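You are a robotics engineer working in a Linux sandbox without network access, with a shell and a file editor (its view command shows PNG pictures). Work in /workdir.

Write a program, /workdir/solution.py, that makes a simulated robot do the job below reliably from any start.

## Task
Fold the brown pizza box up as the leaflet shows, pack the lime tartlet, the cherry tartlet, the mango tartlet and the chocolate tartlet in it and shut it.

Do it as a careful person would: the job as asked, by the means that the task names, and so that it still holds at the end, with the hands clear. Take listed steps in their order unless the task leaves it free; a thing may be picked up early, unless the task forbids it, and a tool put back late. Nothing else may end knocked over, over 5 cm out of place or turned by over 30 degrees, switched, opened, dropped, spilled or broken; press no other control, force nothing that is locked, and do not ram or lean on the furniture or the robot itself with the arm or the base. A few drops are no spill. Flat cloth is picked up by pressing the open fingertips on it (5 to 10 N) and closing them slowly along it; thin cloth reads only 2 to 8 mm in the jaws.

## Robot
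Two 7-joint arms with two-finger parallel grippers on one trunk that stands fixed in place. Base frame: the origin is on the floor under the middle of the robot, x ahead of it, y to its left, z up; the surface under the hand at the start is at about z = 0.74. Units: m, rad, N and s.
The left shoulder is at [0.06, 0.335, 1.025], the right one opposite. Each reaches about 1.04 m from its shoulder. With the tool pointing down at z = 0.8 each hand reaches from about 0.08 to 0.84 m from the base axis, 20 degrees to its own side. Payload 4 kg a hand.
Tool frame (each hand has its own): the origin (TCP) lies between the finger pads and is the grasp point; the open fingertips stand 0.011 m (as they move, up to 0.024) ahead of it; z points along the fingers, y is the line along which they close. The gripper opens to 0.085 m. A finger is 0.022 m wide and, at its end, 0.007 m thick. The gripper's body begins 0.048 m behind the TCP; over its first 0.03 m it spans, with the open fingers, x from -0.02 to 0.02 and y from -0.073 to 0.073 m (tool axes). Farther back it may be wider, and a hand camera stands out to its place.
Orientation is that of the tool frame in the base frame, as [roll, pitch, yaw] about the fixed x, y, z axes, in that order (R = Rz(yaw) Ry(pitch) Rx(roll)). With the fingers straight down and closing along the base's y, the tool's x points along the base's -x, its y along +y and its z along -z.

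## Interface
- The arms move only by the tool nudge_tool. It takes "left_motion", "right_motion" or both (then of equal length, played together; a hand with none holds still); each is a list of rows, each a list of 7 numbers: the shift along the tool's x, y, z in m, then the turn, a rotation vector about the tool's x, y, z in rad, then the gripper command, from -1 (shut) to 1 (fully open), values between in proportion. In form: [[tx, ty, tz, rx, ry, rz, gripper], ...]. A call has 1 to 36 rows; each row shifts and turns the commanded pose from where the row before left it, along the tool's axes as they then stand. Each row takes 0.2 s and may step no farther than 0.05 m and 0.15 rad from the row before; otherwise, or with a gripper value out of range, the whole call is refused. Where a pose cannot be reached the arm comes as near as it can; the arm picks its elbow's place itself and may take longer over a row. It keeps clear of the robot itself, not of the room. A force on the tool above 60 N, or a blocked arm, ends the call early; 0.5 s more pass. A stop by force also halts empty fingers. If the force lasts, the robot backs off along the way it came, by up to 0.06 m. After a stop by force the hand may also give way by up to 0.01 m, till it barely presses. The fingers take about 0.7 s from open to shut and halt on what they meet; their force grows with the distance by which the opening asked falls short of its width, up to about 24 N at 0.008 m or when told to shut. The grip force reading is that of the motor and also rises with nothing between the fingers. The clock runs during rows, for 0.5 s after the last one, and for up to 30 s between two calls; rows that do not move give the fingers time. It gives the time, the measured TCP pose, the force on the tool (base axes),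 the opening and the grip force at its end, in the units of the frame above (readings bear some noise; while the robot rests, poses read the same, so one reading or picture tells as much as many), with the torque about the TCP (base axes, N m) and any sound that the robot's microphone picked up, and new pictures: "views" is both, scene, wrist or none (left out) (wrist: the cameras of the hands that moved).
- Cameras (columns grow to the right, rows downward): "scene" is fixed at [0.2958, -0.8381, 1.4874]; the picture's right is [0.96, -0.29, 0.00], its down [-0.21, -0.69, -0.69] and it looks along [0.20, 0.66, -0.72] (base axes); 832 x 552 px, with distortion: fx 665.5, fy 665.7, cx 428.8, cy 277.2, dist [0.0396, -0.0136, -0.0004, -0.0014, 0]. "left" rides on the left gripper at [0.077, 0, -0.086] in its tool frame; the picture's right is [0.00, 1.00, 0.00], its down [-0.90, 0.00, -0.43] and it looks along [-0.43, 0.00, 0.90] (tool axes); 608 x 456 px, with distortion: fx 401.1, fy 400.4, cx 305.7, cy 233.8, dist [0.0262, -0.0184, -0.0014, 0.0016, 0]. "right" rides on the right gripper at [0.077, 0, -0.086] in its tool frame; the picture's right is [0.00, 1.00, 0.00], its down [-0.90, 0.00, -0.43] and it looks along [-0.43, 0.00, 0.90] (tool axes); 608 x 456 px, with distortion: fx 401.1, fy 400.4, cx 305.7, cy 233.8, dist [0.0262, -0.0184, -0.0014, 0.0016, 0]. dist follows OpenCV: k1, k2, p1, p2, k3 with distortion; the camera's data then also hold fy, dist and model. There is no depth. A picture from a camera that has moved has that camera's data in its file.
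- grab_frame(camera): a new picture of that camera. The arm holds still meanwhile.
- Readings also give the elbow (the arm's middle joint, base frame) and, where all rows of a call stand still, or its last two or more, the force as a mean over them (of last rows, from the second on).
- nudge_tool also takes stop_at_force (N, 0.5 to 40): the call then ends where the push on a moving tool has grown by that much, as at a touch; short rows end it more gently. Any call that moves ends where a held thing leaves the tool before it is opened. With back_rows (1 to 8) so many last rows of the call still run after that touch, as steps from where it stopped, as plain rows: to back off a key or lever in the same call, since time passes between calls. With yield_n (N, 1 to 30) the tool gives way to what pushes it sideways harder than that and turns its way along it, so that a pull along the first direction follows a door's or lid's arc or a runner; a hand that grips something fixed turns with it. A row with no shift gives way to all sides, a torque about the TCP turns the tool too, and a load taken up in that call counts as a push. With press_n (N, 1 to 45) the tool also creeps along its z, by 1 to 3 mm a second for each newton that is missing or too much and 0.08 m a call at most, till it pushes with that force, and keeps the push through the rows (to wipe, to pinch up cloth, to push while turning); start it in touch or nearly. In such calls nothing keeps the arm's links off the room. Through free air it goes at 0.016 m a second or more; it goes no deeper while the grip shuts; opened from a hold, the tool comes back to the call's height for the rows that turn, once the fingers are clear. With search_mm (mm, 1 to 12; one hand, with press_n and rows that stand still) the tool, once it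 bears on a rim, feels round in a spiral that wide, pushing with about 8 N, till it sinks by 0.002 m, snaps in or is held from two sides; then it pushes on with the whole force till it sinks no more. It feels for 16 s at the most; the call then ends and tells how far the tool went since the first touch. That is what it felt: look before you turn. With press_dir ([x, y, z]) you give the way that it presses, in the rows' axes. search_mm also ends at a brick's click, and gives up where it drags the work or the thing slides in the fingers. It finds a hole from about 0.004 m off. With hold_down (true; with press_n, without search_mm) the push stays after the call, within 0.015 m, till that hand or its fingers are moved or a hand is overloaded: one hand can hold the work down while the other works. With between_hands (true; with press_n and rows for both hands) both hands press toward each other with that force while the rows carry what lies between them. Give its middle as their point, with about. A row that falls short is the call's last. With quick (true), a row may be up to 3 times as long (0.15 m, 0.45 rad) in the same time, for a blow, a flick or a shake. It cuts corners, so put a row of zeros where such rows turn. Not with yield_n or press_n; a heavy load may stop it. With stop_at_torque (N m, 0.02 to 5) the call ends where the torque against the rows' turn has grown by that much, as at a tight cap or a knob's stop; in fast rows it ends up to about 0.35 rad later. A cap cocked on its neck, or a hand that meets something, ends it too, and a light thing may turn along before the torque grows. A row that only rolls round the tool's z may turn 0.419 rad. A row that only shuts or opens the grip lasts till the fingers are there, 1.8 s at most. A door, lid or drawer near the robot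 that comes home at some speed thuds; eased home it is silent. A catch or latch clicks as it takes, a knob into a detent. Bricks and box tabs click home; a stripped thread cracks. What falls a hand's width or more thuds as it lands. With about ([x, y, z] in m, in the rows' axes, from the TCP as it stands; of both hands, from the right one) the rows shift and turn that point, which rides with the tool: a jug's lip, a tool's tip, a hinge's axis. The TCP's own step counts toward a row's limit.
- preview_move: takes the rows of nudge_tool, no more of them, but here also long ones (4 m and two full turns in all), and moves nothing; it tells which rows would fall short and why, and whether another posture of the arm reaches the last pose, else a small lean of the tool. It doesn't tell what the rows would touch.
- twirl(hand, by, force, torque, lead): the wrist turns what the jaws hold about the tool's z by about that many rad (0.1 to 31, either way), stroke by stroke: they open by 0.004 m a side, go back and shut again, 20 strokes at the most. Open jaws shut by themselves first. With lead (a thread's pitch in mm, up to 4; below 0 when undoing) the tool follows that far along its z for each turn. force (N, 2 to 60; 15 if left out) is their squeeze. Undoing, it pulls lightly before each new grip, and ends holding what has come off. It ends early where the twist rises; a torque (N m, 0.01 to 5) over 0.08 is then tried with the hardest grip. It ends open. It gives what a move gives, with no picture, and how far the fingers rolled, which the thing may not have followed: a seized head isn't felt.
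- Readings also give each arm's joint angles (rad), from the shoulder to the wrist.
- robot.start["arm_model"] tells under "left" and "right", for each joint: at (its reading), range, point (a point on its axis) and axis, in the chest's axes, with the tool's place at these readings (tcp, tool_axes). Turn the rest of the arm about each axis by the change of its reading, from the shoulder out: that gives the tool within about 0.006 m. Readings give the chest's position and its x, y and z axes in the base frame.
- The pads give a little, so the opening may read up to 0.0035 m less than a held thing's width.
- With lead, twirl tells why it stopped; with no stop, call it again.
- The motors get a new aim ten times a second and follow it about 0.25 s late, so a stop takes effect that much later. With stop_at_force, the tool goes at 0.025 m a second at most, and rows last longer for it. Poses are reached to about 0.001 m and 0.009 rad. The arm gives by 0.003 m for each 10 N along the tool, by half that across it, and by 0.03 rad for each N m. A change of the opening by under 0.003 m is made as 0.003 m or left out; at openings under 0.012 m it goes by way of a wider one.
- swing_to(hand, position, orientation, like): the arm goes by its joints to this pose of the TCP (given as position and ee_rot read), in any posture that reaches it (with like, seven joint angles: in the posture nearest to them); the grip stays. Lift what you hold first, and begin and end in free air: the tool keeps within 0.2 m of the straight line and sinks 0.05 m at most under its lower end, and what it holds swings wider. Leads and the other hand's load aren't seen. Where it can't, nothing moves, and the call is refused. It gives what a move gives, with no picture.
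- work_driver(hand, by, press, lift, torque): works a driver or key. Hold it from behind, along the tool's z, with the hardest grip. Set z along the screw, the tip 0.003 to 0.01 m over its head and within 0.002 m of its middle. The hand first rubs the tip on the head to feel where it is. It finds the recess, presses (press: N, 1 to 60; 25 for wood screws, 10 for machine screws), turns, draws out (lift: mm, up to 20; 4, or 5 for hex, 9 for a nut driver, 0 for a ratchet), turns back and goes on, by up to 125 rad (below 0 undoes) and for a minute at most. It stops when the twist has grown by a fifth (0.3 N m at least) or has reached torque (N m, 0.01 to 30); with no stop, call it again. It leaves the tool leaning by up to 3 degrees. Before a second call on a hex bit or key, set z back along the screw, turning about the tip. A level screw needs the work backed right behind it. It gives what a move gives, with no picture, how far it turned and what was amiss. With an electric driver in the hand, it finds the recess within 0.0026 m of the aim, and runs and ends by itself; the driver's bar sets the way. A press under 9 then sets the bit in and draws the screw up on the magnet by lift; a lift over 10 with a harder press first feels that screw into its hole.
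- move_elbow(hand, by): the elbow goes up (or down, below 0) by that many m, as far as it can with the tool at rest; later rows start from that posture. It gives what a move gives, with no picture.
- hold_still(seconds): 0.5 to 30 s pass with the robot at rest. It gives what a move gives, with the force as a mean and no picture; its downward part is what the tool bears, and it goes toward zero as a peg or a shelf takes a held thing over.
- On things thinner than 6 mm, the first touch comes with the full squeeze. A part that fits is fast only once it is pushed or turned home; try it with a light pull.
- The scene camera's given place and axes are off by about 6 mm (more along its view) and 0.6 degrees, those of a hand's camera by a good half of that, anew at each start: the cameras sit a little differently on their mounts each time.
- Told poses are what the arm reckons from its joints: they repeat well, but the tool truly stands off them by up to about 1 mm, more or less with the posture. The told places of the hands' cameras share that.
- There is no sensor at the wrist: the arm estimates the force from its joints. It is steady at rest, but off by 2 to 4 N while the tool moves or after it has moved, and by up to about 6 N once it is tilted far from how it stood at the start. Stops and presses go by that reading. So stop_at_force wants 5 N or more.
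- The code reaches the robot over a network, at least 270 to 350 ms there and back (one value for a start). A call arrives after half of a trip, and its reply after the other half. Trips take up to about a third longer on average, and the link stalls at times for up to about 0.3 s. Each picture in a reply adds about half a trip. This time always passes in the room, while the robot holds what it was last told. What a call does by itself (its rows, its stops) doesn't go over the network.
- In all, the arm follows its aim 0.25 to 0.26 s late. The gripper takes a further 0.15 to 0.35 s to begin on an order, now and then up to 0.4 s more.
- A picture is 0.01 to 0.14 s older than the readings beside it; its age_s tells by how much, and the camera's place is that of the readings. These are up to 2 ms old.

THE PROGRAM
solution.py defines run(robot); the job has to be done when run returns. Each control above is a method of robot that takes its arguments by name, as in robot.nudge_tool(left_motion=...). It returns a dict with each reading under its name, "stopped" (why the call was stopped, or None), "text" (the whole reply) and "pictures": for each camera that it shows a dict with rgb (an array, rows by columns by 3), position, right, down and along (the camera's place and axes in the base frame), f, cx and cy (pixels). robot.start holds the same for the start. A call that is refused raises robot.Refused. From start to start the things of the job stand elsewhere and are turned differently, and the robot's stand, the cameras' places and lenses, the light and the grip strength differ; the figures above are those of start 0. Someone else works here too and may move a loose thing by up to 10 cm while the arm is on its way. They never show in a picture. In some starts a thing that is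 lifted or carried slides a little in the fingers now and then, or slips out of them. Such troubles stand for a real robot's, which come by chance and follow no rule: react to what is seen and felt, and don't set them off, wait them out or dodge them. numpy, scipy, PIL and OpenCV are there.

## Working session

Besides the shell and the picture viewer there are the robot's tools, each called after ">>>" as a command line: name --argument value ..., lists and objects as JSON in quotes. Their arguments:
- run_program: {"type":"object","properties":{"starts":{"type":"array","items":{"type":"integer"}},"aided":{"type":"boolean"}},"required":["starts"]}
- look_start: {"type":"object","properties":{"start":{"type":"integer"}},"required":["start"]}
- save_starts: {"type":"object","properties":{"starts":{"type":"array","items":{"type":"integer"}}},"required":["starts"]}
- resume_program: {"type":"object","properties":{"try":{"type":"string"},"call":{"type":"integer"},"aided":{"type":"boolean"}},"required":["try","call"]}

Start 0 reads:
time_s: 0.0
left_position: [0.521, 0.1555, 0.9752]
left_ee_rot: [-3.141, 0.002, 3.142]
left_ft_force: [0.0, 0.0, 0.0]
left_moment: [0.0, 0.0, 0.0]
left_finger_gap: 0.085
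left_grip_force: 0.0
left_joint angles: [-0.075, 0.604, -0.744, 1.422, 0.414, 1.274, 2.44]
left_elbow: [0.2939, 0.3539, 1.3739]
right_position: [0.4503, -0.3037, 1.0668]
right_ee_rot: [-3.14, 0.002, -3.14]
right_ft_force: [0.0, 0.0, 0.0]
right_moment: [0.0, 0.0, 0.0]
right_finger_gap: 0.085
right_grip_force: 0.0
right_joint angles: [-0.819, 0.599, -1.51, 1.541, 0.599, 1.56, 2.459]
right_elbow: [0.2099, -0.507, 1.376]
chest position: [0.0, 0.0001, 1.0249]
chest axes: [[1.0, -0.0002, 0.0], [0.0002, 1.0, 0.0], [0.0, 0.0, 1.0]]
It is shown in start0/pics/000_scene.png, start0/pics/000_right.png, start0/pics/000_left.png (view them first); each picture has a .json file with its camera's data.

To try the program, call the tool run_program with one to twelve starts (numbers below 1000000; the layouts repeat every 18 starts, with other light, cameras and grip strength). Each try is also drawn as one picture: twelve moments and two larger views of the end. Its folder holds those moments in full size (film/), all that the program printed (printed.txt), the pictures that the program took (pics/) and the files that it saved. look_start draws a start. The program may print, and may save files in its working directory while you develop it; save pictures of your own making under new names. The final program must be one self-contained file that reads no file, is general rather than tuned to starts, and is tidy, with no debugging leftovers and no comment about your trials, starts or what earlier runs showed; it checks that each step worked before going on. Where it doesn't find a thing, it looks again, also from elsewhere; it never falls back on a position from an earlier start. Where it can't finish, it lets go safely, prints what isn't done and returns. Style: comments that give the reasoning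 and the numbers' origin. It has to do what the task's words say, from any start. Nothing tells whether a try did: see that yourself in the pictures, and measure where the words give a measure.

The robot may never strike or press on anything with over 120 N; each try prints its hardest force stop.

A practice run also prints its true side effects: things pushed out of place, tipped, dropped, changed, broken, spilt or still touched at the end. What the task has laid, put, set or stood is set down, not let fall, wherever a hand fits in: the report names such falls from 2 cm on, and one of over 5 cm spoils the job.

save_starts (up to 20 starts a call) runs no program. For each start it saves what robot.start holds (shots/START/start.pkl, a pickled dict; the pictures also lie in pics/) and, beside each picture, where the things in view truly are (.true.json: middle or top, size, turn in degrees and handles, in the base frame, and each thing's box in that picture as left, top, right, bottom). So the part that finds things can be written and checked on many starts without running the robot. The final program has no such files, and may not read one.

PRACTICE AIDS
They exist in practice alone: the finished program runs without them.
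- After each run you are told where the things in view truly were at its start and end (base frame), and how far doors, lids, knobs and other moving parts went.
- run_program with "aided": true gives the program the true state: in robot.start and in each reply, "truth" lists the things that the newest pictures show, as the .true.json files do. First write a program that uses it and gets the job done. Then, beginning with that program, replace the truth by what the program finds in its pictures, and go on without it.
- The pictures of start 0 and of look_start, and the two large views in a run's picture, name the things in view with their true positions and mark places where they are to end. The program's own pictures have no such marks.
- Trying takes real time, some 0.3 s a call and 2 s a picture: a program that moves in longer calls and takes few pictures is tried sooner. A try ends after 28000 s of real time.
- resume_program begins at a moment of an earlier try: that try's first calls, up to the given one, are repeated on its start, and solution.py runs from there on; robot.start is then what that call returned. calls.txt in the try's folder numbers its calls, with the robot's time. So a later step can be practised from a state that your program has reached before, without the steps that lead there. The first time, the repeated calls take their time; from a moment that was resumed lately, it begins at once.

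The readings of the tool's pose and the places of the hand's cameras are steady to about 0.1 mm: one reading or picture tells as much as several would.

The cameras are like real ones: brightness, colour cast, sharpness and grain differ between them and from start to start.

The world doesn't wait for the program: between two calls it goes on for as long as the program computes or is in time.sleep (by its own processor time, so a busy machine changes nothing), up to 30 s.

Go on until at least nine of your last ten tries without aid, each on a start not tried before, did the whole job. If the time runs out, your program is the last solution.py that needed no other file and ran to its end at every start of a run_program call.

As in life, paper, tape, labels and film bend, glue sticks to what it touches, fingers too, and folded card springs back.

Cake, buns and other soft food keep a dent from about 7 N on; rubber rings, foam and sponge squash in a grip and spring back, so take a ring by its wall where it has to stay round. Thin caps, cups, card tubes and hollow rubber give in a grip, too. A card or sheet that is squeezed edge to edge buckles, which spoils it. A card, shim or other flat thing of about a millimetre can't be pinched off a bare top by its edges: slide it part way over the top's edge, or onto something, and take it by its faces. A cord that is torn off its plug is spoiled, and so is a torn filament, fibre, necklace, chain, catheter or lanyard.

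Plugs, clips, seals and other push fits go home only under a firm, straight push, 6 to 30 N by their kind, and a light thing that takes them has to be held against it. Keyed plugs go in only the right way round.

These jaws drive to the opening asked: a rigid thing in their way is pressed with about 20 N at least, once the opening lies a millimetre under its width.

```bash
cd /workdir; ls -laR . | head -60; nproc; free -g; python3 -c "import numpy, scipy, cv2, PIL, sys; print(sys.version, numpy.__version__, scipy.__version__, cv2.__version__, PIL.__version__)"
```

```text
.:
total 16
drwxr-xr-x  4 agent agent 4096 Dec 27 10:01 .
drwxr-xr-x 22 root  root  4096 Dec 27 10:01 ..
drwxr-xr-x  2 agent agent 4096 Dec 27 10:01 pics
drwxr-xr-x  3 agent agent 4096 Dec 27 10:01 start0

./pics:
total 8
drwxr-xr-x 2 agent agent 4096 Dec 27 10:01 .
drwxr-xr-x 4 agent agent 4096 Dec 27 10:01 ..

./start0:
total 12
drwxr-xr-x 3 agent agent 4096 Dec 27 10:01 .
drwxr-xr-x 4 agent agent 4096 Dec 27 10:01 ..
drwxr-xr-x 2 agent agent 4096 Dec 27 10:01 pics

./start0/pics:
total 1380
drwxr-xr-x 2 agent agent   4096 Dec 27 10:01 .
drwxr-xr-x 3 agent agent   4096 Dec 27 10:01 ..
-rw-r--r-- 1 agent agent    273 Jan  1  1970 000_left.json
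-rw-r--r-- 1 agent agent 345182 Jan  1  1970 000_left.png
-rw-r--r-- 1 agent agent    276 Jan  1  1970 000_right.json
-rw-r--r-- 1 agent agent 389410 Jan  1  1970 000_right.png
-rw-r--r-- 1 agent agent    277 Jan  1  1970 000_scene.json
-rw-r--r-- 1 agent agent 649498 Jan  1  1970 000_scene.png
2
               total        used        free      shared  buff/cache   available
Mem:               3           0           3           0           0           3
Swap:              0           0           0
3.13.15 (main, Aug  5 2026, 12:25:43) [GCC 15.3.0] 2.3.5 1.16.1 4.12.0 12.3.0
```

View /workdir/start0/pics/000_scene.png

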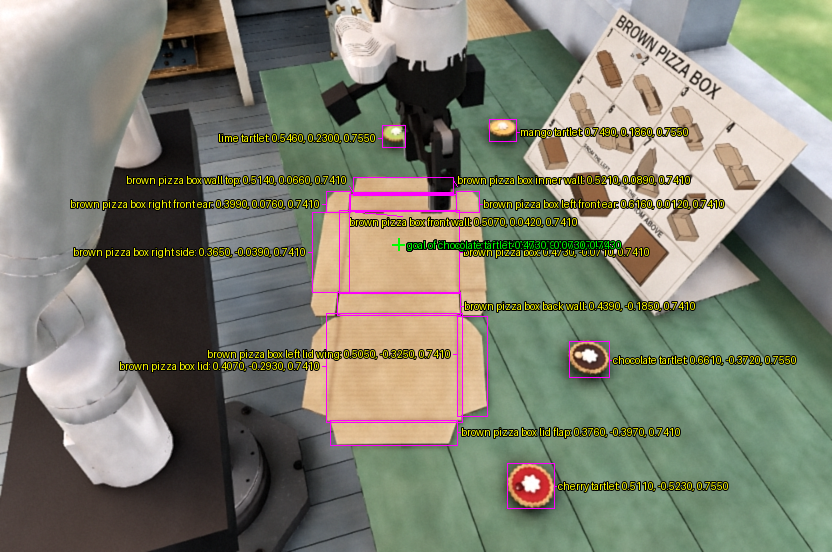

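View /workdir/start0/pics/000_right.png

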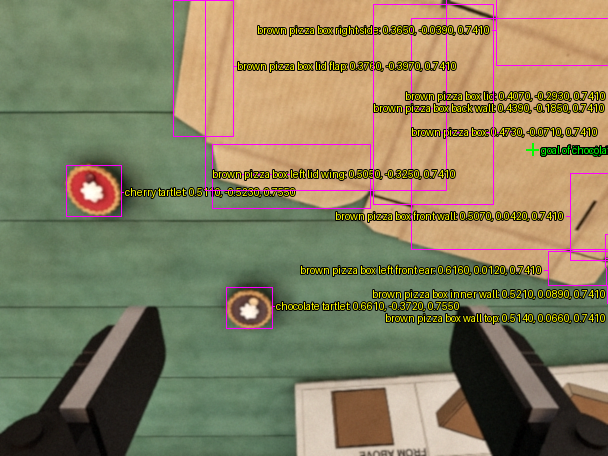

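View /workdir/start0/pics/000_left.png

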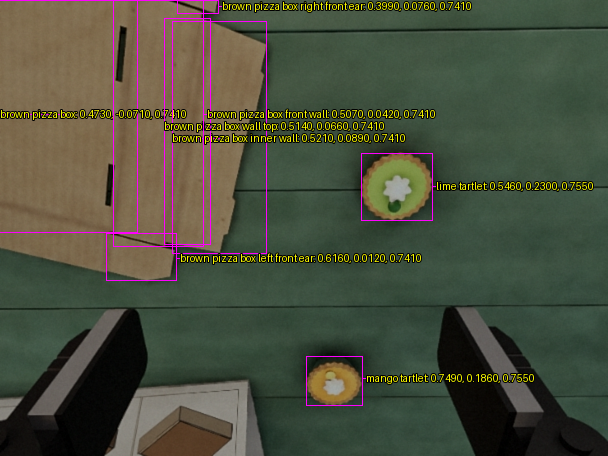

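>>> save_starts --starts '[0,1,2,3,4,5,6,7,8,9,10,11,12,13,14,15,16,17]'

```text
shots/0: start.pkl, pics/000_scene.true.json, pics/000_right.true.json, pics/000_left.true.json
shots/1: start.pkl, pics/000_scene.true.json, pics/000_right.true.json, pics/000_left.true.json
shots/2: start.pkl, pics/000_scene.true.json, pics/000_right.true.json, pics/000_left.true.json
shots/3: start.pkl, pics/000_scene.true.json, pics/000_right.true.json, pics/000_left.true.json
shots/4: start.pkl, pics/000_scene.true.json, pics/000_right.true.json, pics/000_left.true.json
shots/5: start.pkl, pics/000_scene.true.json, pics/000_right.true.json, pics/000_left.true.json
shots/6: start.pkl, pics/000_scene.true.json, pics/000_right.true.json, pics/000_left.true.json
shots/7: start.pkl, pics/000_scene.true.json, pics/000_right.true.json, pics/000_left.true.json
shots/8: start.pkl, pics/000_scene.true.json, pics/000_right.true.json, pics/000_left.true.json
shots/9: start.pkl, pics/000_scene.true.json, pics/000_right.true.json, pics/000_left.true.json
shots/10: start.pkl, pics/000_scene.true.json, pics/000_right.true.json, pics/000_left.true.json
shots/11: start.pkl, pics/000_scene.true.json, pics/000_right.true.json, pics/000_left.true.json
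shots/12: start.pkl, pics/000_scene.true.json, pics/000_right.true.json, pics/000_left.true.json
shots/13: start.pkl, pics/000_scene.true.json, pics/000_right.true.json, pics/000_left.true.json
shots/14: start.pkl, pics/000_scene.true.json, pics/000_right.true.json, pics/000_left.true.json
shots/15: start.pkl, pics/000_scene.true.json, pics/000_right.true.json, pics/000_left.true.json
shots/16: start.pkl, pics/000_scene.true.json, pics/000_right.true.json, pics/000_left.true.json
shots/17: start.pkl, pics/000_scene.true.json, pics/000_right.true.json, pics/000_left.true.json
```

```bash
cd /workdir; cat start0/pics/*.json; ls -R shots | head -40
```

```text
{"position": [0.4446, 0.1541, 1.0614], "right": [-0.0012, 1.0, -0.0005], "down": [0.9025, 0.0013, 0.4308], "along": [0.4308, -0.0, -0.9025], "f": 401.1, "cx": 305.7, "cy": 233.8, "fy": 400.4, "dist": [0.0262, -0.0184, -0.0014, 0.0016, 0], "model": "radial", "age_s": 0.023}{"position": [0.3742, -0.3047, 1.1525], "right": [-0.0024, 1.0, -0.002], "down": [0.9025, 0.0031, 0.4307], "along": [0.4307, -0.0008, -0.9025], "f": 401.1, "cx": 305.7, "cy": 233.8, "fy": 400.4, "dist": [0.0262, -0.0184, -0.0014, 0.0016, 0], "model": "radial", "age_s": 0.035}{"position": [0.2958, -0.8381, 1.4874], "right": [0.958, -0.2869, 0.0], "down": [-0.2077, -0.6935, -0.6898], "along": [0.1979, 0.6608, -0.724], "f": 665.5, "cx": 428.8, "cy": 277.2, "fy": 665.7, "dist": [0.0396, -0.0136, -0.0004, -0.0014, 0], "model": "radial", "age_s": 0.033}shots:
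0
1
10
11
12
13
14
15
16
17
2
3
4
5
6
7
8
9

shots/0:
pics
start.pkl

shots/0/pics:
000_left.json
000_left.png
000_left.true.json
000_right.json
000_right.png
000_right.true.json
000_scene.json
000_scene.png
000_scene.true.json

shots/1:
pics
start.pkl

shots/1/pics:
```

```bash
cd /workdir; cat shots/0/pics/000_scene.true.json; echo; python3 -c "
import pickle
s=pickle.load(open('shots/0/start.pkl','rb'))
for k,v in s.items():
    if k=='pictures':
        for c,p in v.items(): print(c,{a:(b.shape if a=='rgb' else b) for a,b in p.items()})
    else: print(k,':',v)
"
python3 -c "
from PIL import Image
W,H=555,368
for j in range(2):
    im=Image.new('RGB',(W*3,H*3))
    for i in range(9):
        im.paste(Image.open(f'shots/{j*9+i}/pics/000_scene.png').resize((W,H),Image.LANCZOS),((i%3)*W,(i//3)*H))
    im.save(f'/tmp/m{j}.png')
"
```

```text
{"time_s": 0.0, "things": [{"name": "brown pizza box", "centre": [0.473, -0.071, 0.741], "size": [0.183, 0.193, 0.003], "yaw": 163.0, "tilt": 0, "foot_top_z": [0.74, 0.743], "box": [339, 210, 459, 293]}, {"name": "lime tartlet", "centre": [0.546, 0.23, 0.755], "size": [0.054, 0.054, 0.03], "yaw": 13.0, "tilt": 0, "foot_top_z": [0.74, 0.77], "box": [382, 125, 405, 147]}, {"name": "brown pizza box inside", "top": [0.473, -0.073, 0.743], "size": [0.156, 0.156], "yaw": 163.0}, {"name": "cherry tartlet", "centre": [0.511, -0.523, 0.755], "size": [0.054, 0.054, 0.03], "yaw": -168.0, "tilt": 0, "foot_top_z": [0.74, 0.77], "box": [507, 463, 554, 508]}, {"name": "mango tartlet", "centre": [0.749, 0.186, 0.755], "size": [0.054, 0.054, 0.03], "yaw": -150.0, "tilt": 0, "foot_top_z": [0.74, 0.77], "box": [489, 119, 516, 141]}, {"name": "chocolate tartlet", "centre": [0.661, -0.372, 0.755], "size": [0.054, 0.054, 0.03], "yaw": 172.0, "tilt": 0,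 "foot_top_z": [0.74, 0.77], "box": [569, 341, 609, 377]}, {"name": "brown pizza box inner wall", "centre": [0.521, 0.089, 0.741], "handles": [[0.525, 0.102, 0.741]], "moves": "turns", "axis": [0.96, -0.29, 0.0], "pivot": [0.515, 0.069, 0.741], "now": 0.0, "shut_open": [90.0, 0.0], "box": [353, 177, 453, 193]}, {"name": "brown pizza box wall top", "centre": [0.514, 0.066, 0.741], "moves": "turns", "axis": [0.96, -0.29, 0.0], "pivot": [0.513, 0.062, 0.741], "now": 0.0, "shut_open": [90.0, 0.0], "box": [353, 192, 453, 195]}, {"name": "brown pizza box front wall", "centre": [0.507, 0.042, 0.741], "moves": "turns", "axis": [0.96, -0.29, 0.0], "pivot": [0.501, 0.021, 0.741], "now": -0.0, "shut_open": [90.0, 0.0], "box": [349, 194, 456, 211]}, {"name": "brown pizza box right front ear", "centre": [0.399, 0.076, 0.741], "handles": [[0.409, 0.095, 0.741]], "moves": "turns", "axis": [0.96, -0.29, 0.0], "pivot": [0.391, 0.05, 0.741], "now": 0.0, "shut_open": [90.0, 0.0], "box": [326, 191, 350, 212]}, {"name": "brown pizza box left front ear", "centre": [0.616, 0.012, 0.741], "handles": [[0.613, 0.034, 0.741]], "moves": "turns", "axis": [0.96, -0.29, 0.0], "pivot": [0.609, -0.015, 0.741], "now": -0.0, "shut_open": [90.0, 0.0], "box": [456, 191, 479, 212]}, {"name": "brown pizza box lid", "centre": [0.407, -0.293, 0.741], "moves": "turns", "axis": [-0.96, 0.29, 0.0], "pivot": [0.433, -0.205, 0.741], "now": 0.0, "shut_open": [90.0, 0.0], "box": [326, 313, 462, 422]}, {"name": "brown pizza box left lid wing", "centre": [0.505, -0.325, 0.741], "handles": [[0.513, -0.337, 0.741]], "moves": "turns", "axis": [-0.29, -0.96, 0.0], "pivot": [0.49, -0.318, 0.741], "now": 0.0, "shut_open": [90.0, 0.0], "box": [457, 316, 487, 416]}, {"name": "brown pizza box right side", "centre": [0.365, -0.039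, 0.741], "moves": "turns", "axis": [0.29, 0.96, 0.0], "pivot": [0.386, -0.045, 0.741], "now": 0.0, "shut_open": [90.0, 0.0], "box": [312, 212, 349, 292]}, {"name": "brown pizza box lid flap", "centre": [0.376, -0.397, 0.741], "handles": [[0.373, -0.406, 0.741]], "moves": "turns", "axis": [-0.96, 0.29, 0.0], "pivot": [0.381, -0.381, 0.741], "now": 0.0, "shut_open": [90.0, 0.0], "box": [330, 420, 457, 445]}, {"name": "brown pizza box back wall", "centre": [0.439, -0.185, 0.741], "moves": "turns", "axis": [-0.96, 0.29, 0.0], "pivot": [0.446, -0.164, 0.741], "now": -0.0, "shut_open": [90.0, 0.0], "box": [337, 292, 460, 315]}]}
stopped : None
text : time_s: 0.0
left_position: [0.521, 0.1555, 0.9752]
left_ee_rot: [-3.141, 0.002, 3.142]
left_ft_force: [0.0, 0.0, 0.0]
left_moment: [0.0, 0.0, 0.0]
left_finger_gap: 0.085
left_grip_force: 0.0
left_joint angles: [-0.075, 0.604, -0.744, 1.422, 0.414, 1.274, 2.44]
left_elbow: [0.2939, 0.3539, 1.3739]
right_position: [0.4503, -0.3037, 1.0668]
right_ee_rot: [-3.14, 0.002, -3.14]
right_ft_force: [0.0, 0.0, 0.0]
right_moment: [0.0, 0.0, 0.0]
right_finger_gap: 0.085
right_grip_force: 0.0
right_joint angles: [-0.819, 0.599, -1.51, 1.541, 0.599, 1.56, 2.459]
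right_elbow: [0.2099, -0.507, 1.376]
chest position: [0.0, 0.0001, 1.0249]
chest axes: [[1.0, -0.0002, 0.0], [0.0002, 1.0, 0.0], [0.0, 0.0, 1.0]]
time_s : 0.0
left_position : [0.521, 0.1555, 0.9752]
left_ee_rot : [-3.141, 0.002, 3.142]
left_ft_force : [0.0, 0.0, 0.0]
left_moment : [0.0, 0.0, 0.0]
left_finger_gap : 0.085
left_grip_force : 0.0
left_joint angles : [-0.075, 0.604, -0.744, 1.422, 0.414, 1.274, 2.44]
left_elbow : [0.2939, 0.3539, 1.3739]
right_position : [0.4503, -0.3037, 1.0668]
right_ee_rot : [-3.14, 0.002, -3.14]
right_ft_force : [0.0, 0.0, 0.0]
right_moment : [0.0, 0.0, 0.0]
right_finger_gap : 0.085
right_grip_force : 0.0
right_joint angles : [-0.819, 0.599, -1.51, 1.541, 0.599, 1.56, 2.459]
right_elbow : [0.2099, -0.507, 1.376]
chest position : [0.0, 0.0001, 1.0249]
chest axes : [[1.0, -0.0002, 0.0], [0.0002, 1.0, 0.0], [0.0, 0.0, 1.0]]
scene {'position': array([ 0.2958, -0.8381,  1.4874]), 'right': array([ 0.958 , -0.2869,  0.    ]), 'down': array([-0.2077, -0.6935, -0.6898]), 'along': array([ 0.1979,  0.6608, -0.724 ]), 'f': 665.5, 'cx': 428.8, 'cy': 277.2, 'fy': 665.7, 'dist': array([ 0.0396, -0.0136, -0.0004, -0.0014,  0.    ]), 'model': 'radial', 'age_s': 0.033, 'rgb': (552, 832, 3)}
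right {'position': array([ 0.3742, -0.3047,  1.1525]), 'right': array([-0.0024,  1.    , -0.002 ]), 'down': array([0.9025, 0.0031, 0.4307]), 'along': array([ 4.307e-01, -8.000e-04, -9.025e-01]), 'f': 401.1, 'cx': 305.7, 'cy': 233.8, 'fy': 400.4, 'dist': array([ 0.0262, -0.0184, -0.0014,  0.0016,  0.    ]), 'model': 'radial', 'age_s': 0.035, 'rgb': (456, 608, 3)}
left {'position': array([0.4446, 0.1541, 1.0614]), 'right': array([-1.2e-03,  1.0e+00, -5.0e-04]), 'down': array([0.9025, 0.0013, 0.4308]), 'along': array([ 0.4308, -0.    , -0.9025]), 'f': 401.1, 'cx': 305.7, 'cy': 233.8, 'fy': 400.4, 'dist': array([ 0.0262, -0.0184, -0.0014,  0.0016,  0.    ]), 'model': 'radial', 'age_s': 0.023, 'rgb': (456, 608, 3)}
arm_model : {'left': {'at': [-0.07435, 0.60336, -0.74299, 1.42192, 0.41382, 1.27479, 2.44049], 'range': [[-3.05433, 3.05433], [-2.19911, 2.19911], [-3.05433, 3.05433], [0.03491, 2.53073], [-3.05433, 3.05433], [-2.04204, 2.04204], [-3.05433, 3.05433]], 'point': [[0.06, 0.33, -0.1284], [0.0596, 0.3354, 0.0], [0.1782, 0.3506, 0.1732], [0.294, 0.3545, 0.3489], [0.4433, 0.2211, 0.2907], [0.5207, 0.1557, 0.2599], [0.5208, 0.1556, 0.0924]], 'axis': [[0.0, 0.0, -1.0], [-0.0743, 0.9972, 0.0], [0.5658, 0.0422, 0.8235], [0.5007, 0.7759, -0.3838], [0.7318, -0.6163, -0.2911], [0.6444, 0.7647, 0.001], [0.0012, 0.0003, -1.0]], 'slides': [False, False, False, False, False, False, False], 'tcp': [0.521, 0.1557, -0.0496], 'tool_axes': [[-1.0, -0.0009, -0.0012], [-0.0009, 1.0, 0.0003], [0.0012, 0.0003, -1.0]]}, 'right': {'at': [-0.81804, 0.5983, -1.50919, 1.54165, 0.59865, 1.5598, 2.45865], 'range': [[-3.05433, 3.05433], [-2.19911, 2.19911], [-3.05433, 3.05433], [0.03491, 2.53073], [-3.05433, 3.05433], [-2.04204, 2.04204], [-3.05433, 3.05433]], 'point': [[0.06, -0.33, -0.1284], [0.0561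, -0.3337, 0.0], [0.1324, -0.4245, 0.1738], [0.2101, -0.5069, 0.3512], [0.3682, -0.3709, 0.3526], [0.4501, -0.3037, 0.3515], [0.4502, -0.3037, 0.184]], 'axis': [[0.0, 0.0, 1.0], [0.7298, 0.6836, 0.0], [-0.3851, 0.4111, -0.8263], [-0.5189, 0.644, 0.5622], [-0.7741, -0.633, 0.0106], [-0.633, 0.7741, -0.0015], [-0.0013, 0.0009, 1.0]], 'slides': [False, False, False, False, False, False, False], 'tcp': [0.4503, -0.3038, 0.042], 'tool_axes': [[-1.0, -0.0026, -0.0013], [-0.0026, 1.0, -0.0009], [0.0013, -0.0009, -1.0]]}}
```

View /tmp/m0.png

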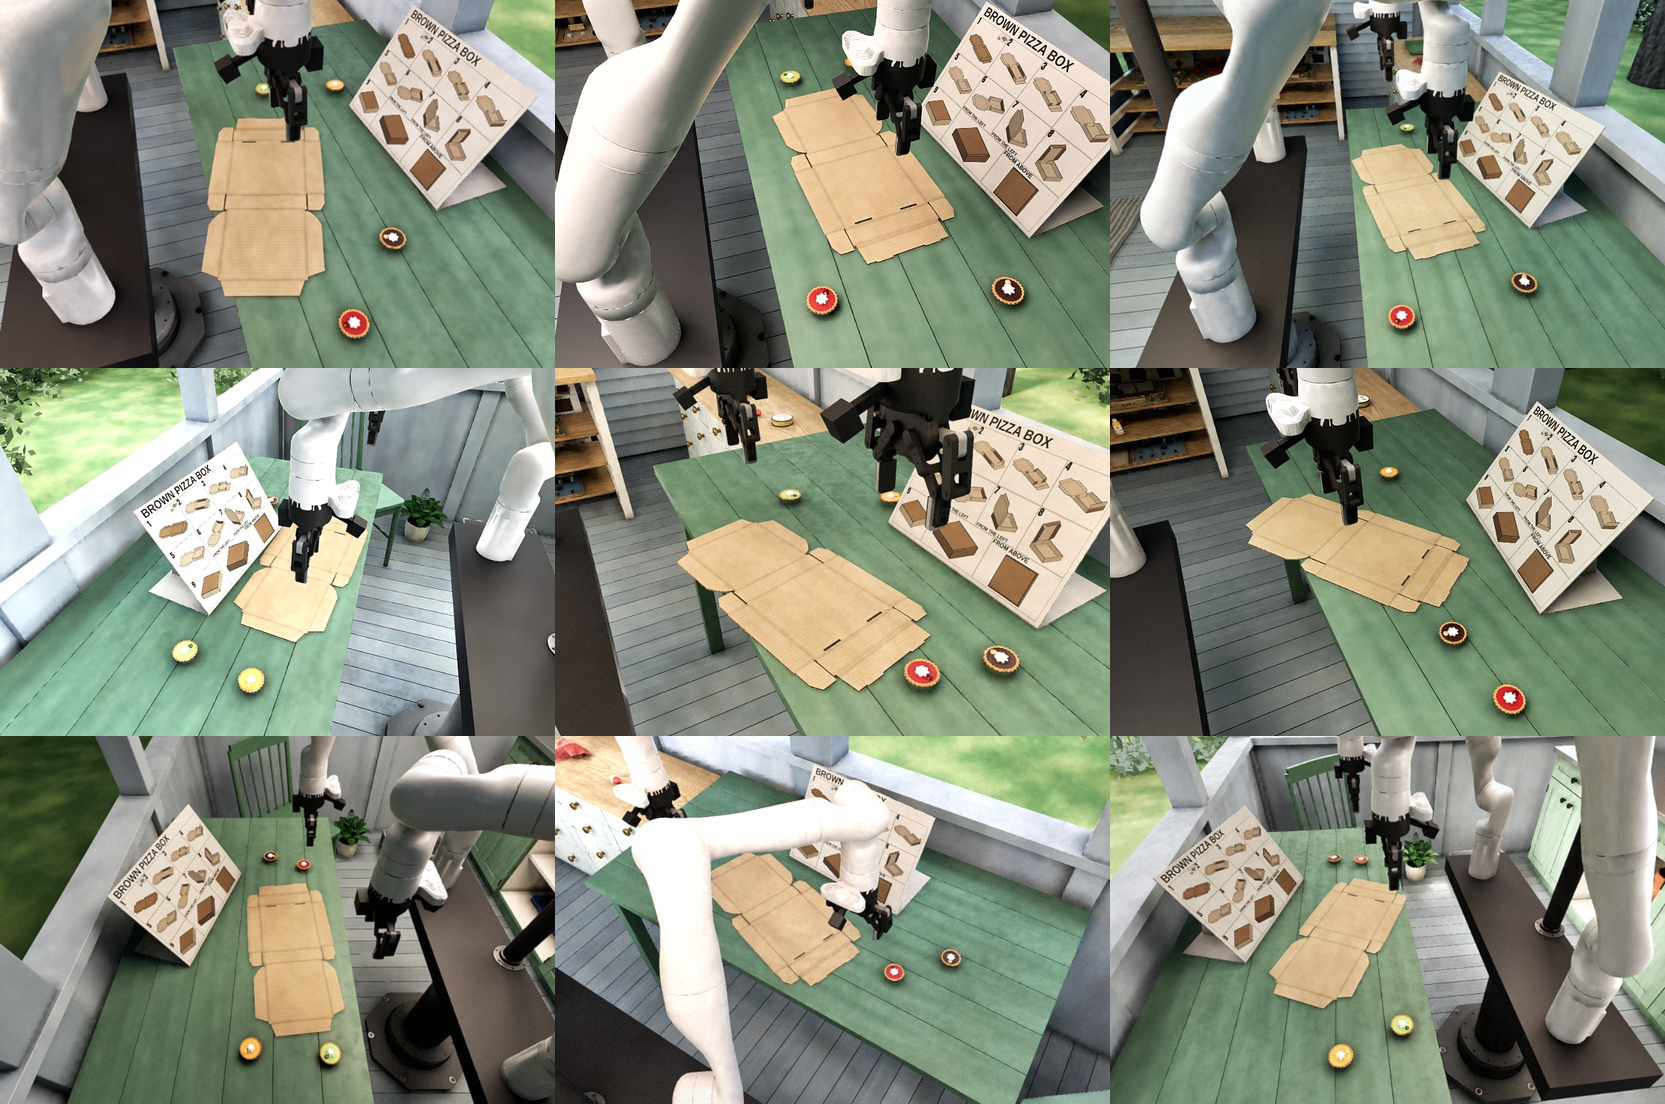

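View /tmp/m1.png

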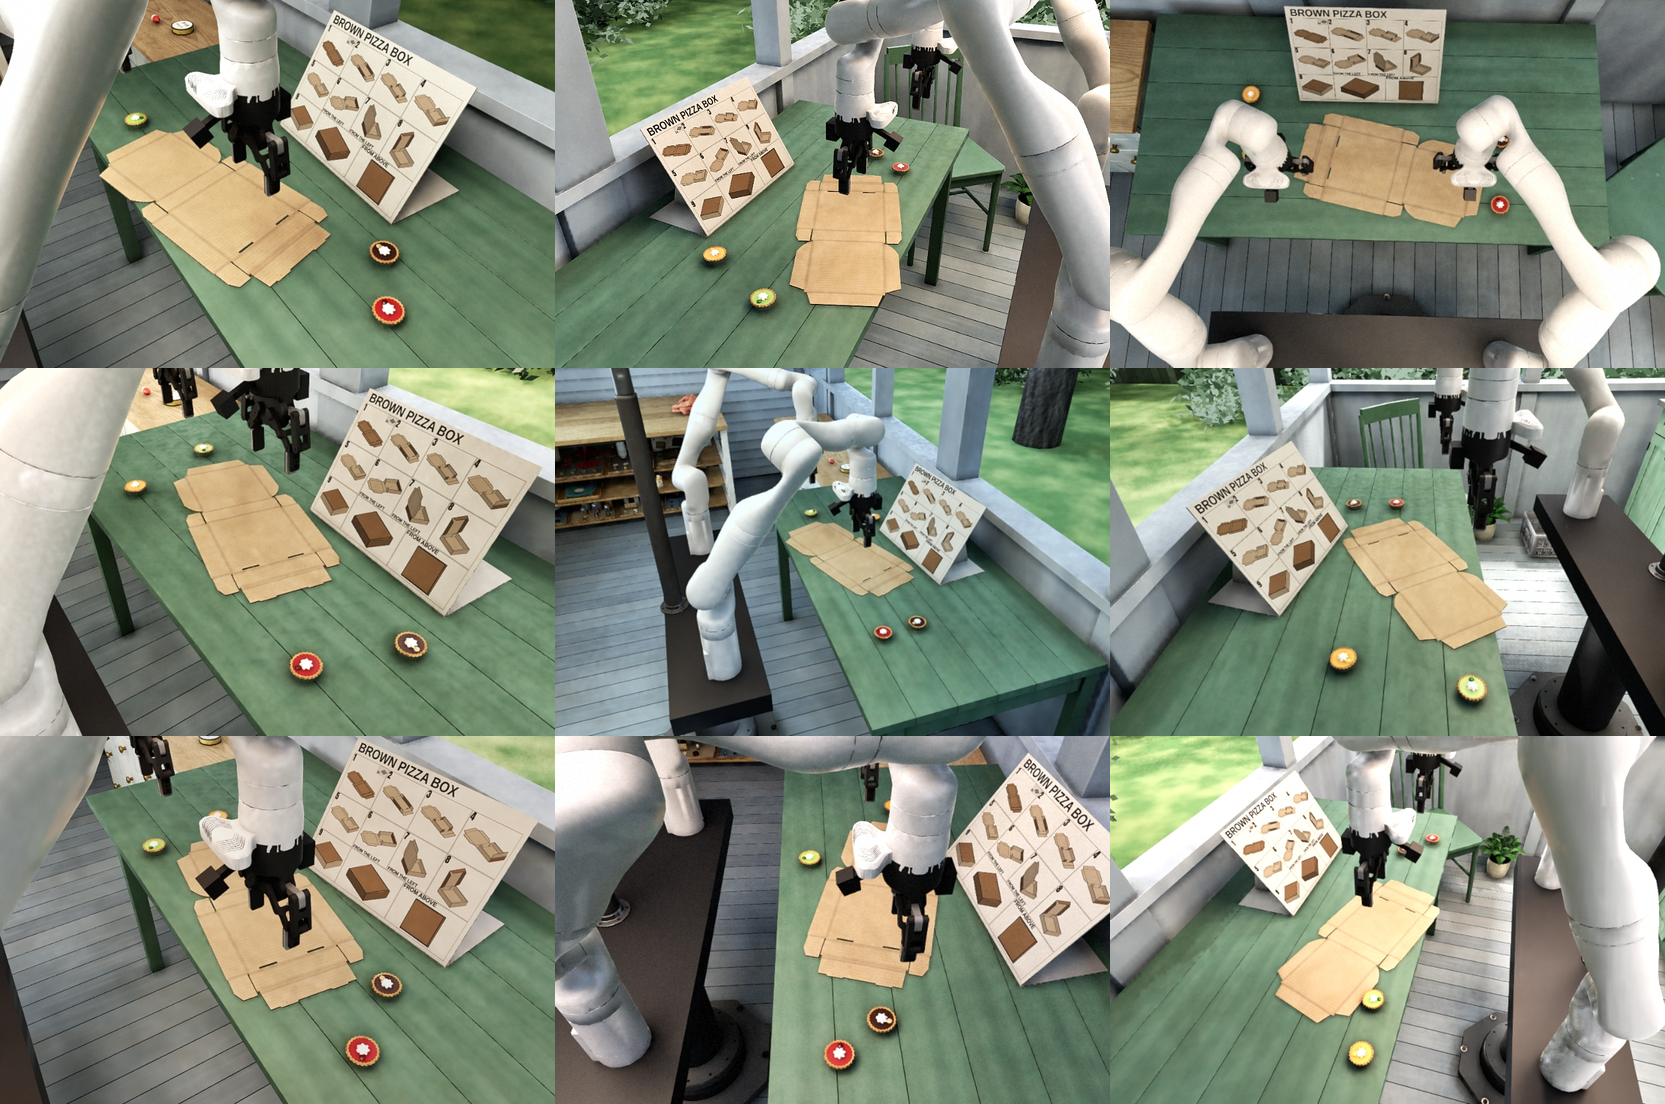

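```bash
cd /workdir; python3 -c "
import json,pickle,numpy as np
for i in range(18):
    T={}
    for c in ['scene','left','right']:
        for t in json.load(open(f'shots/{i}/pics/000_{c}.true.json'))['things']:
            T[t['name']]=t
    b=T.get('brown pizza box')
    s=pickle.load(open(f'shots/{i}/start.pkl','rb'))
    print(i,b and (b['centre'],b['size'],b['yaw']), 'lid',T.get('brown pizza box lid',{}).get('centre'))
    print('    ',[(k.split()[0],v['centre'][:2],v['size']) for k,v in T.items() if 'tartlet' in k])
    print('    ',[k for k in T if 'tartlet' not in k and 'pizza' not in k], s['left_position'],s['right_position'],s['chest position'], s['pictures']['scene']['position'])
names={}
for i in range(18):
  for c in ['scene','left','right']:
    for t in json.load(open(f'shots/{i}/pics/000_{c}.true.json'))['things']:
        names[t['name']]=names.get(t['name'],0)+1
print(names)
"
python3 -c "
from PIL import Image
im=Image.open('shots/11/pics/000_scene.png').crop((250,0,520,165)).resize((1620,990),Image.LANCZOS);im.save('/tmp/a.png')
im=Image.open('shots/12/pics/000_scene.png').crop((450,20,830,380)).resize((1330,1260),Image.LANCZOS);im.save('/tmp/b.png')
"
```

```text
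0 ([0.473, -0.071, 0.741], [0.183, 0.193, 0.003], 163.0) lid [0.407, -0.293, 0.741]
     [('lime', [0.546, 0.23], [0.054, 0.054, 0.03]), ('cherry', [0.511, -0.523], [0.054, 0.054, 0.03]), ('mango', [0.749, 0.186], [0.054, 0.054, 0.03]), ('chocolate', [0.661, -0.372], [0.054, 0.054, 0.03])]
     [] [0.521, 0.1555, 0.9752] [0.4503, -0.3037, 1.0668] [0.0, 0.0001, 1.0249] [ 0.2958 -0.8381  1.4874]
1 ([0.507, -0.097, 0.741], [0.183, 0.193, 0.003], 6.0) lid [0.483, 0.133, 0.741]
     [('lime', [0.431, 0.328], [0.054, 0.054, 0.03]), ('cherry', [0.34, -0.35], [0.054, 0.054, 0.03]), ('mango', [0.617, 0.35], [0.054, 0.054, 0.03]), ('chocolate', [0.653, -0.421], [0.054, 0.054, 0.03])]
     [] [0.4375, 0.1404, 1.065] [0.4979, -0.2164, 0.9874] [-0.0001, 0.0, 1.0249] [ 0.2494 -0.7859  1.4899]
2 ([0.502, -0.019, 0.741], [0.183, 0.193, 0.003], 11.0) lid [0.458, 0.209, 0.741]
     [('lime', [0.543, 0.441], [0.054, 0.054, 0.03]), ('cherry', [0.395, -0.38], [0.054, 0.054, 0.03]), ('mango', [0.636, 0.363], [0.054, 0.054, 0.03]), ('chocolate', [0.67, -0.332], [0.054, 0.054, 0.03])]
     [] [0.4332, 0.1541, 1.0711] [0.4818, -0.2515, 1.0351] [0.0002, -0.0001, 1.0249] [ 0.3233 -0.8426  1.4031]
3 ([0.575, -0.197, 0.741], [0.183, 0.193, 0.003], -5.0) lid [0.596, 0.034, 0.741]
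     [('lime', [0.761, 0.269], [0.054, 0.054, 0.03]), ('cherry', [0.64, -0.5], [0.054, 0.054, 0.03]), ('mango', [0.596, 0.292], [0.054, 0.054, 0.03]), ('chocolate', [0.786, -0.383], [0.054, 0.054, 0.03])]
     [] [0.522, 0.149, 0.9816] [0.4611, -0.2877, 1.0709] [0.0001, -0.0, 1.0249] [0.4127 0.6361 1.4146]
4 ([0.507, -0.144, 0.741], [0.183, 0.193, 0.003], 14.0) lid [0.449, 0.08, 0.741]
     [('lime', [0.624, 0.248], [0.054, 0.054, 0.03]), ('cherry', [0.565, -0.374], [0.054, 0.054, 0.03]), ('mango', [0.834, 0.117], [0.054, 0.054, 0.03]), ('chocolate', [0.689, -0.41], [0.054, 0.054, 0.03])]
     [] [0.4574, 0.0504, 0.9873] [0.4981, -0.3952, 1.0824] [-0.0001, 0.0001, 1.025] [ 0.2156 -0.7654  1.3326]
5 ([0.601, 0.109, 0.741], [0.183, 0.193, 0.003], 36.0) lid [0.467, 0.297, 0.741]
     [('lime', [0.603, 0.505], [0.054, 0.054, 0.03]), ('cherry', [0.638, -0.334], [0.054, 0.054, 0.03]), ('mango', [0.761, 0.412], [0.054, 0.054, 0.03]), ('chocolate', [0.624, -0.173], [0.054, 0.054, 0.03])]
     [] [0.4836, 0.2476, 1.0777] [0.4543, -0.0687, 1.0496] [-0.0002, -0.0, 1.0247] [ 0.2855 -0.6181  1.4418]
6 ([0.609, -0.133, 0.741], [0.183, 0.193, 0.003], 5.0) lid [0.588, 0.097, 0.741]
     [('lime', [0.512, 0.276], [0.054, 0.054, 0.03]), ('cherry', [0.546, -0.415], [0.054, 0.054, 0.03]), ('mango', [0.709, 0.263], [0.054, 0.054, 0.03]), ('chocolate', [0.675, -0.465], [0.054, 0.054, 0.03])]
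     [] [0.4404, 0.1332, 1.0531] [0.5428, -0.313, 0.9736] [-0.0, 0.0001, 1.0249] [0.6222 0.5083 1.5751]
7 ([0.612, -0.091, 0.741], [0.183, 0.193, 0.003], -18.0) lid [0.684, 0.129, 0.741]
     [('lime', [0.529, 0.313], [0.054, 0.054, 0.03]), ('cherry', [0.615, -0.412], [0.054, 0.054, 0.03]), ('mango', [0.789, 0.321], [0.054, 0.054, 0.03]), ('chocolate', [0.737, -0.52], [0.054, 0.054, 0.03])]
     [] [0.5113, 0.1851, 1.0462] [0.5125, -0.3585, 1.0292] [0.0, 0.0, 1.0248] [-0.0702 -0.6916  1.8648]
8 ([0.541, -0.139, 0.741], [0.183, 0.193, 0.003], -26.0) lid None
     [('lime', [0.447, 0.292], [0.054, 0.054, 0.03]), ('cherry', [0.506, -0.447], [0.054, 0.054, 0.03]), ('mango', [0.59, 0.35], [0.054, 0.054, 0.03]), ('chocolate', [0.609, -0.472], [0.054, 0.054, 0.03])]
     [] [0.4504, 0.0964, 1.0499] [0.5135, -0.3601, 1.02] [-0.0, -0.0002, 1.0249] [0.5265 0.7444 1.4798]
9 ([0.576, 0.066, 0.741], [0.183, 0.193, 0.003], 13.0) lid [0.524, 0.291, 0.741]
     [('lime', [0.535, 0.48], [0.054, 0.054, 0.03]), ('cherry', [0.663, -0.296], [0.054, 0.054, 0.03]), ('mango', [0.738, 0.47], [0.054, 0.054, 0.03]), ('chocolate', [0.745, -0.199], [0.054, 0.054, 0.03])]
     [] [0.4986, 0.3797, 0.9737] [0.5329, -0.1059, 0.9864] [0.0002, 0.0001, 1.0248] [ 0.2367 -0.6046  1.4479]
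10 ([0.609, -0.037, 0.741], [0.183, 0.193, 0.003], 21.0) lid [0.526, 0.179, 0.741]
     [('lime', [0.637, 0.361], [0.054, 0.054, 0.03]), ('cherry', [0.55, -0.293], [0.054, 0.054, 0.03]), ('mango', [0.816, 0.283], [0.054, 0.054, 0.03]), ('chocolate', [0.654, -0.352], [0.054, 0.054, 0.03])]
     [] [0.5111, 0.1845, 0.9834] [0.4898, -0.2338, 1.0068] [0.0, -0.0, 1.0247] [0.1786 1.0018 1.4914]
11 ([0.594, 0.064, 0.741], [0.183, 0.193, 0.003], 168.0) lid [0.546, -0.162, 0.741]
     [('lime', [0.614, 0.391], [0.054, 0.054, 0.03]), ('cherry', [0.48, -0.336], [0.054, 0.054, 0.03]), ('mango', [0.799, 0.408], [0.054, 0.054, 0.03]), ('chocolate', [0.679, -0.344], [0.054, 0.054, 0.03])]
     [] [0.4948, 0.2245, 1.0278] [0.5075, -0.1947, 1.0398] [0.0001, 0.0001, 1.0249] [ 0.2075 -0.0415  2.1606]
12 ([0.578, -0.032, 0.741], [0.183, 0.193, 0.003], -14.0) lid [0.633, 0.193, 0.741]
     [('lime', [0.674, 0.386], [0.054, 0.054, 0.03]), ('cherry', [0.436, -0.38], [0.054, 0.054, 0.03]), ('mango', [0.439, 0.305], [0.054, 0.054, 0.03]), ('chocolate', [0.607, -0.449], [0.054, 0.054, 0.03])]
     [] [0.5174, 0.1664, 0.9931] [0.5063, -0.1957, 1.0361] [0.0, -0.0001, 1.0249] [ 0.1059 -0.7656  1.3968]
13 ([0.594, 0.038, 0.741], [0.183, 0.193, 0.003], 21.0) lid [0.51, 0.253, 0.741]
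     [('lime', [0.524, 0.456], [0.054, 0.054, 0.03]), ('cherry', [0.521, -0.352], [0.054, 0.054, 0.03]), ('mango', [0.764, 0.333], [0.054, 0.054, 0.03]), ('chocolate', [0.637, -0.342], [0.054, 0.054, 0.03])]
     [] [0.473, 0.267, 1.0101] [0.4942, -0.2268, 1.0241] [0.0001, 0.0, 1.0249] [ 0.0566 -1.3715  1.7341]
14 ([0.636, -0.062, 0.741], [0.183, 0.193, 0.003], 31.0) lid [0.518, 0.138, 0.741]
     [('lime', [0.49, 0.384], [0.054, 0.054, 0.03]), ('cherry', [0.669, -0.346], [0.054, 0.054, 0.03]), ('mango', [0.739, 0.329], [0.054, 0.054, 0.03]), ('chocolate', [0.815, -0.336], [0.054, 0.054, 0.03])]
     [] [0.4941, 0.2248, 1.0382] [0.5192, -0.297, 0.9763] [0.0001, 0.0001, 1.0247] [0.6005 0.8243 1.3595]
15 ([0.645, -0.053, 0.741], [0.183, 0.193, 0.003], -8.0) lid [0.677, 0.176, 0.741]
     [('lime', [0.539, 0.329], [0.054, 0.054, 0.03]), ('cherry', [0.613, -0.382], [0.054, 0.054, 0.03]), ('mango', [0.727, 0.367], [0.054, 0.054, 0.03]), ('chocolate', [0.733, -0.299], [0.054, 0.054, 0.03])]
     [] [0.5215, 0.1522, 1.0129] [0.5251, -0.2561, 0.9851] [0.0, 0.0001, 1.025] [ 0.2778 -0.6901  1.4478]
16 ([0.542, -0.037, 0.741], [0.183, 0.193, 0.003], -16.0) lid [0.606, 0.185, 0.741]
     [('lime', [0.396, 0.157], [0.054, 0.054, 0.03]), ('cherry', [0.442, -0.383], [0.054, 0.054, 0.03]), ('mango', [0.639, 0.377], [0.054, 0.054, 0.03]), ('chocolate', [0.523, -0.318], [0.054, 0.054, 0.03])]
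     [] [0.5292, 0.1228, 0.9777] [0.5371, -0.3242, 1.0084] [-0.0001, 0.0, 1.0249] [ 0.4202 -0.7667  1.5068]
17 ([0.561, 0.004, 0.741], [0.183, 0.193, 0.003], -19.0) lid [0.635, 0.223, 0.741]
     [('lime', [0.497, 0.279], [0.054, 0.054, 0.03]), ('cherry', [0.49, -0.468], [0.054, 0.054, 0.03]), ('mango', [0.482, 0.414], [0.054, 0.054, 0.03]), ('chocolate', [0.575, -0.367], [0.054, 0.054, 0.03])]
     [] [0.5091, 0.1907, 1.0386] [0.4907, -0.2353, 1.0208] [-0.0001, -0.0001, 1.0246] [0.3204 0.7265 1.503 ]
{'brown pizza box': 54, 'lime tartlet': 54, 'brown pizza box inside': 54, 'cherry tartlet': 54, 'mango tartlet': 54, 'chocolate tartlet': 54, 'brown pizza box inner wall': 45, 'brown pizza box wall top': 48, 'brown pizza box front wall': 42, 'brown pizza box right front ear': 27, 'brown pizza box left front ear': 45, 'brown pizza box lid': 51, 'brown pizza box left lid wing': 54, 'brown pizza box right side': 18, 'brown pizza box lid flap': 42, 'brown pizza box back wall': 48, 'brown pizza box left side': 39, 'brown pizza box left back ear': 36, 'brown pizza box right lid wing': 30, 'brown pizza box right back ear': 15}
```

View /tmp/b.png

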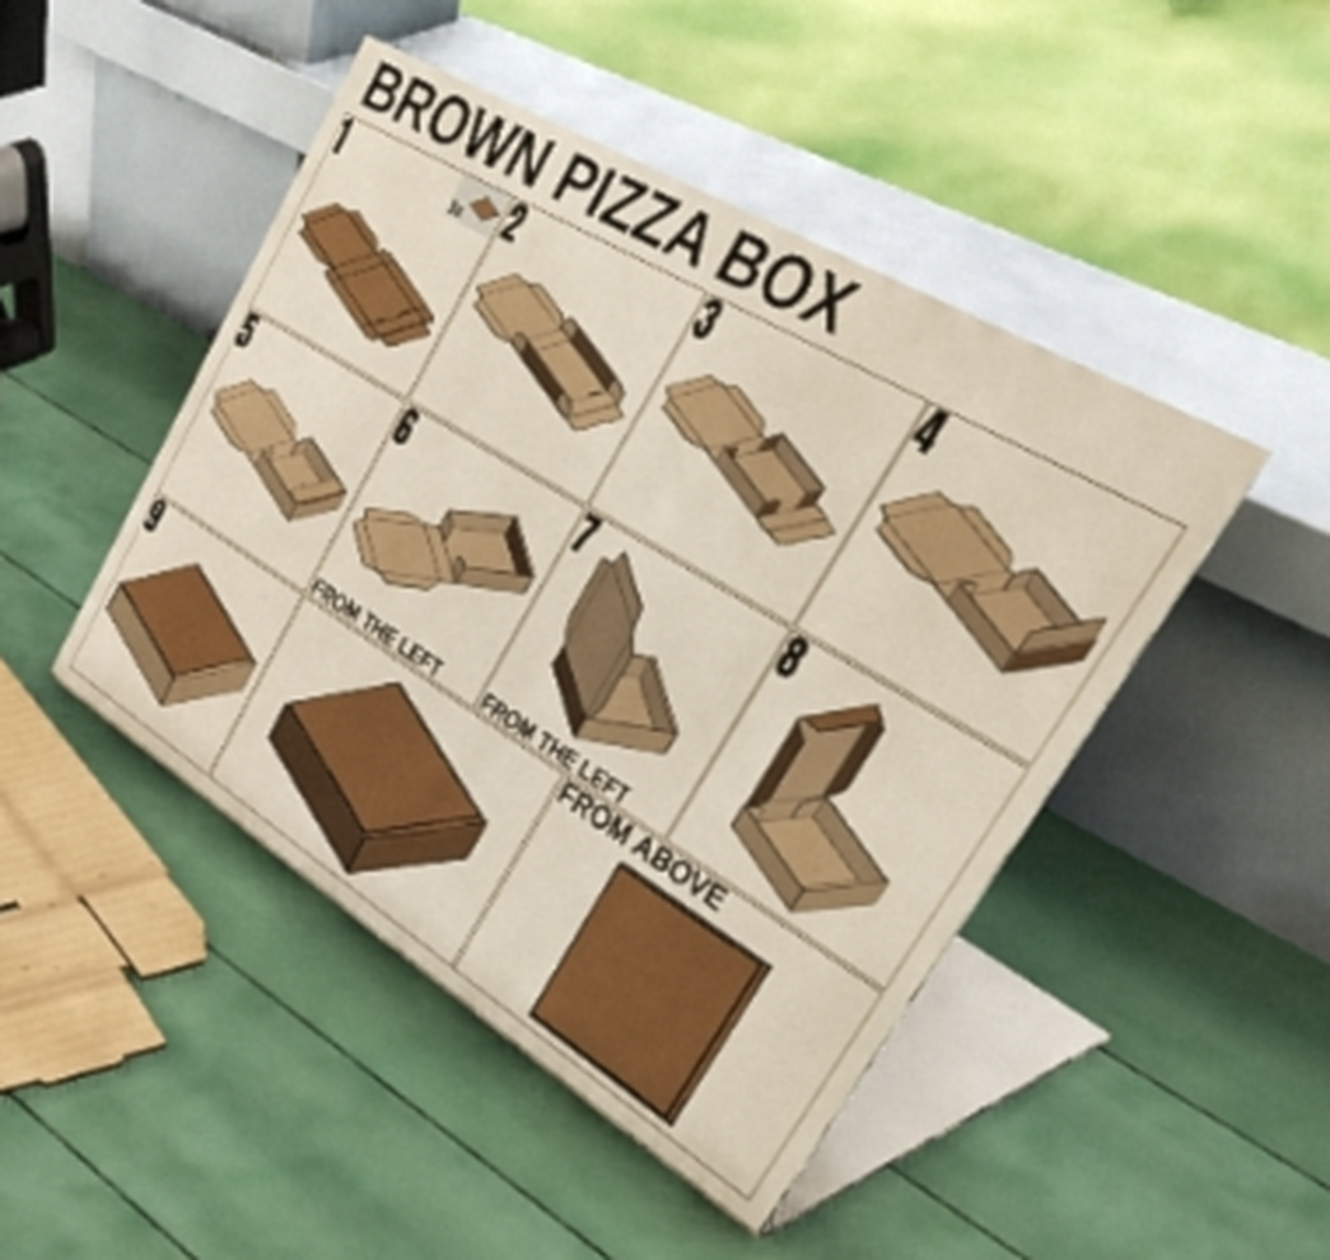

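```bash
cd /workdir; python3 -c "
import json,pickle,numpy as np,collections
A=collections.defaultdict(lambda: collections.defaultdict(list))
for i in range(18):
    T={}
    for c in ['scene','left','right']:
        for t in json.load(open(f'shots/{i}/pics/000_{c}.true.json'))['things']:
            T[t['name']]=t
    b=T.get('brown pizza box'); c=np.array(b['centre'])
    if 'brown pizza box lid' not in T: continue
    l=np.array(T['brown pizza box lid']['centre'])-c; l/=np.linalg.norm(l)
    R=np.array([[l[1],-l[0],0],[l[0],l[1],0],[0,0,1]])
    for k,t in T.items():
        if 'pizza' not in k: continue
        for f in ['centre','pivot','top']:
            if f in t: A[k][f].append(R@(np.array(t[f])-c))
        if 'handles' in t: A[k]['handle'].append(R@(np.array(t['handles'][0])-c))
        if 'axis' in t: A[k]['axis'].append(R@(np.array(t['axis']))/1000)
        if 'shut_open' in t: A[k]['so'].append(np.array(t['shut_open'])/1000)
np.set_printoptions(precision=1,suppress=True)
for k in A:
    print(k.replace('brown pizza box','-').ljust(20),*[f+str(np.mean(v,0)*1000) for f,v in A[k].items()])
"

```

```text
-                    centre[0. 0. 0.]
- inside             top[-0.1  1.9  2. ]
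- inner wall         centre[  -0.2 -167.6    0. ] pivot[  -0.2 -146.4    0. ] handle[  -0.2 -180.6    0. ] axis[-1.  0.  0.] so[90.  0.]
- wall top           centre[  -0.1 -143.1    0. ] pivot[  -0.3 -139.5    0. ] axis[-1.  0.  0.] so[90.  0.]
- front wall         centre[  -0.1 -118.1    0. ] pivot[ -0.1 -96.6   0. ] axis[-1.  0.  0.] so[90.  0.]
- right front ear    centre[ 112.8 -120.2    0. ] pivot[113.7 -93.1   0. ] handle[ 108.9 -141.     0. ] axis[-1.  0.  0.] so[90.  0.]
- left front ear     centre[-113.2 -120.3    0. ] pivot[-114.   -93.1    0. ] handle[-104.2 -141.1    0. ] axis[-1.  0.  0.] so[90.  0.]
- lid                centre[ -0.  231.4   0. ] pivot[  0.  139.8   0. ] axis[ 1. -0.  0.] so[90.  0.]
- left lid wing      centre[-103.6  234.3    0. ] pivot[-86.8 231.6   0. ] handle[-113.9  243.7    0. ] axis[0. 1. 0.] so[90.  0.]
- right side         centre[113.    0.4   0. ] pivot[91.1  0.   0. ] axis[-0. -1.  0.] so[90.  0.]
- lid flap           centre[  0.1 339.9   0. ] pivot[  0.  322.7   0. ] handle[  0.2 349.6   0. ] axis[ 1. -0.  0.] so[90.  0.]
- back wall          centre[  0.  118.5   0. ] pivot[-0.1 96.9  0. ] axis[ 1. -0.  0.] so[90.  0.]
- left side          centre[-113.1   -0.     0. ] pivot[-91.4  -0.    0. ] axis[0. 1. 0.] so[90.  0.]
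- left back ear      centre[-112.9  117.8    0. ] pivot[-113.8   93.4    0. ] handle[-104.   135.8    0. ] axis[ 1. -0.  0.] so[90.  0.]
- right lid wing     centre[103.8 234.2   0. ] pivot[ 87.  231.5   0. ] handle[114.1 243.8   0. ] axis[-0. -1.  0.] so[90.  0.]
- right back ear     centre[112.8 117.6   0. ] pivot[113.9  93.3   0. ] handle[108.7 135.5   0. ] axis[ 1. -0.  0.] so[90.  0.]
```

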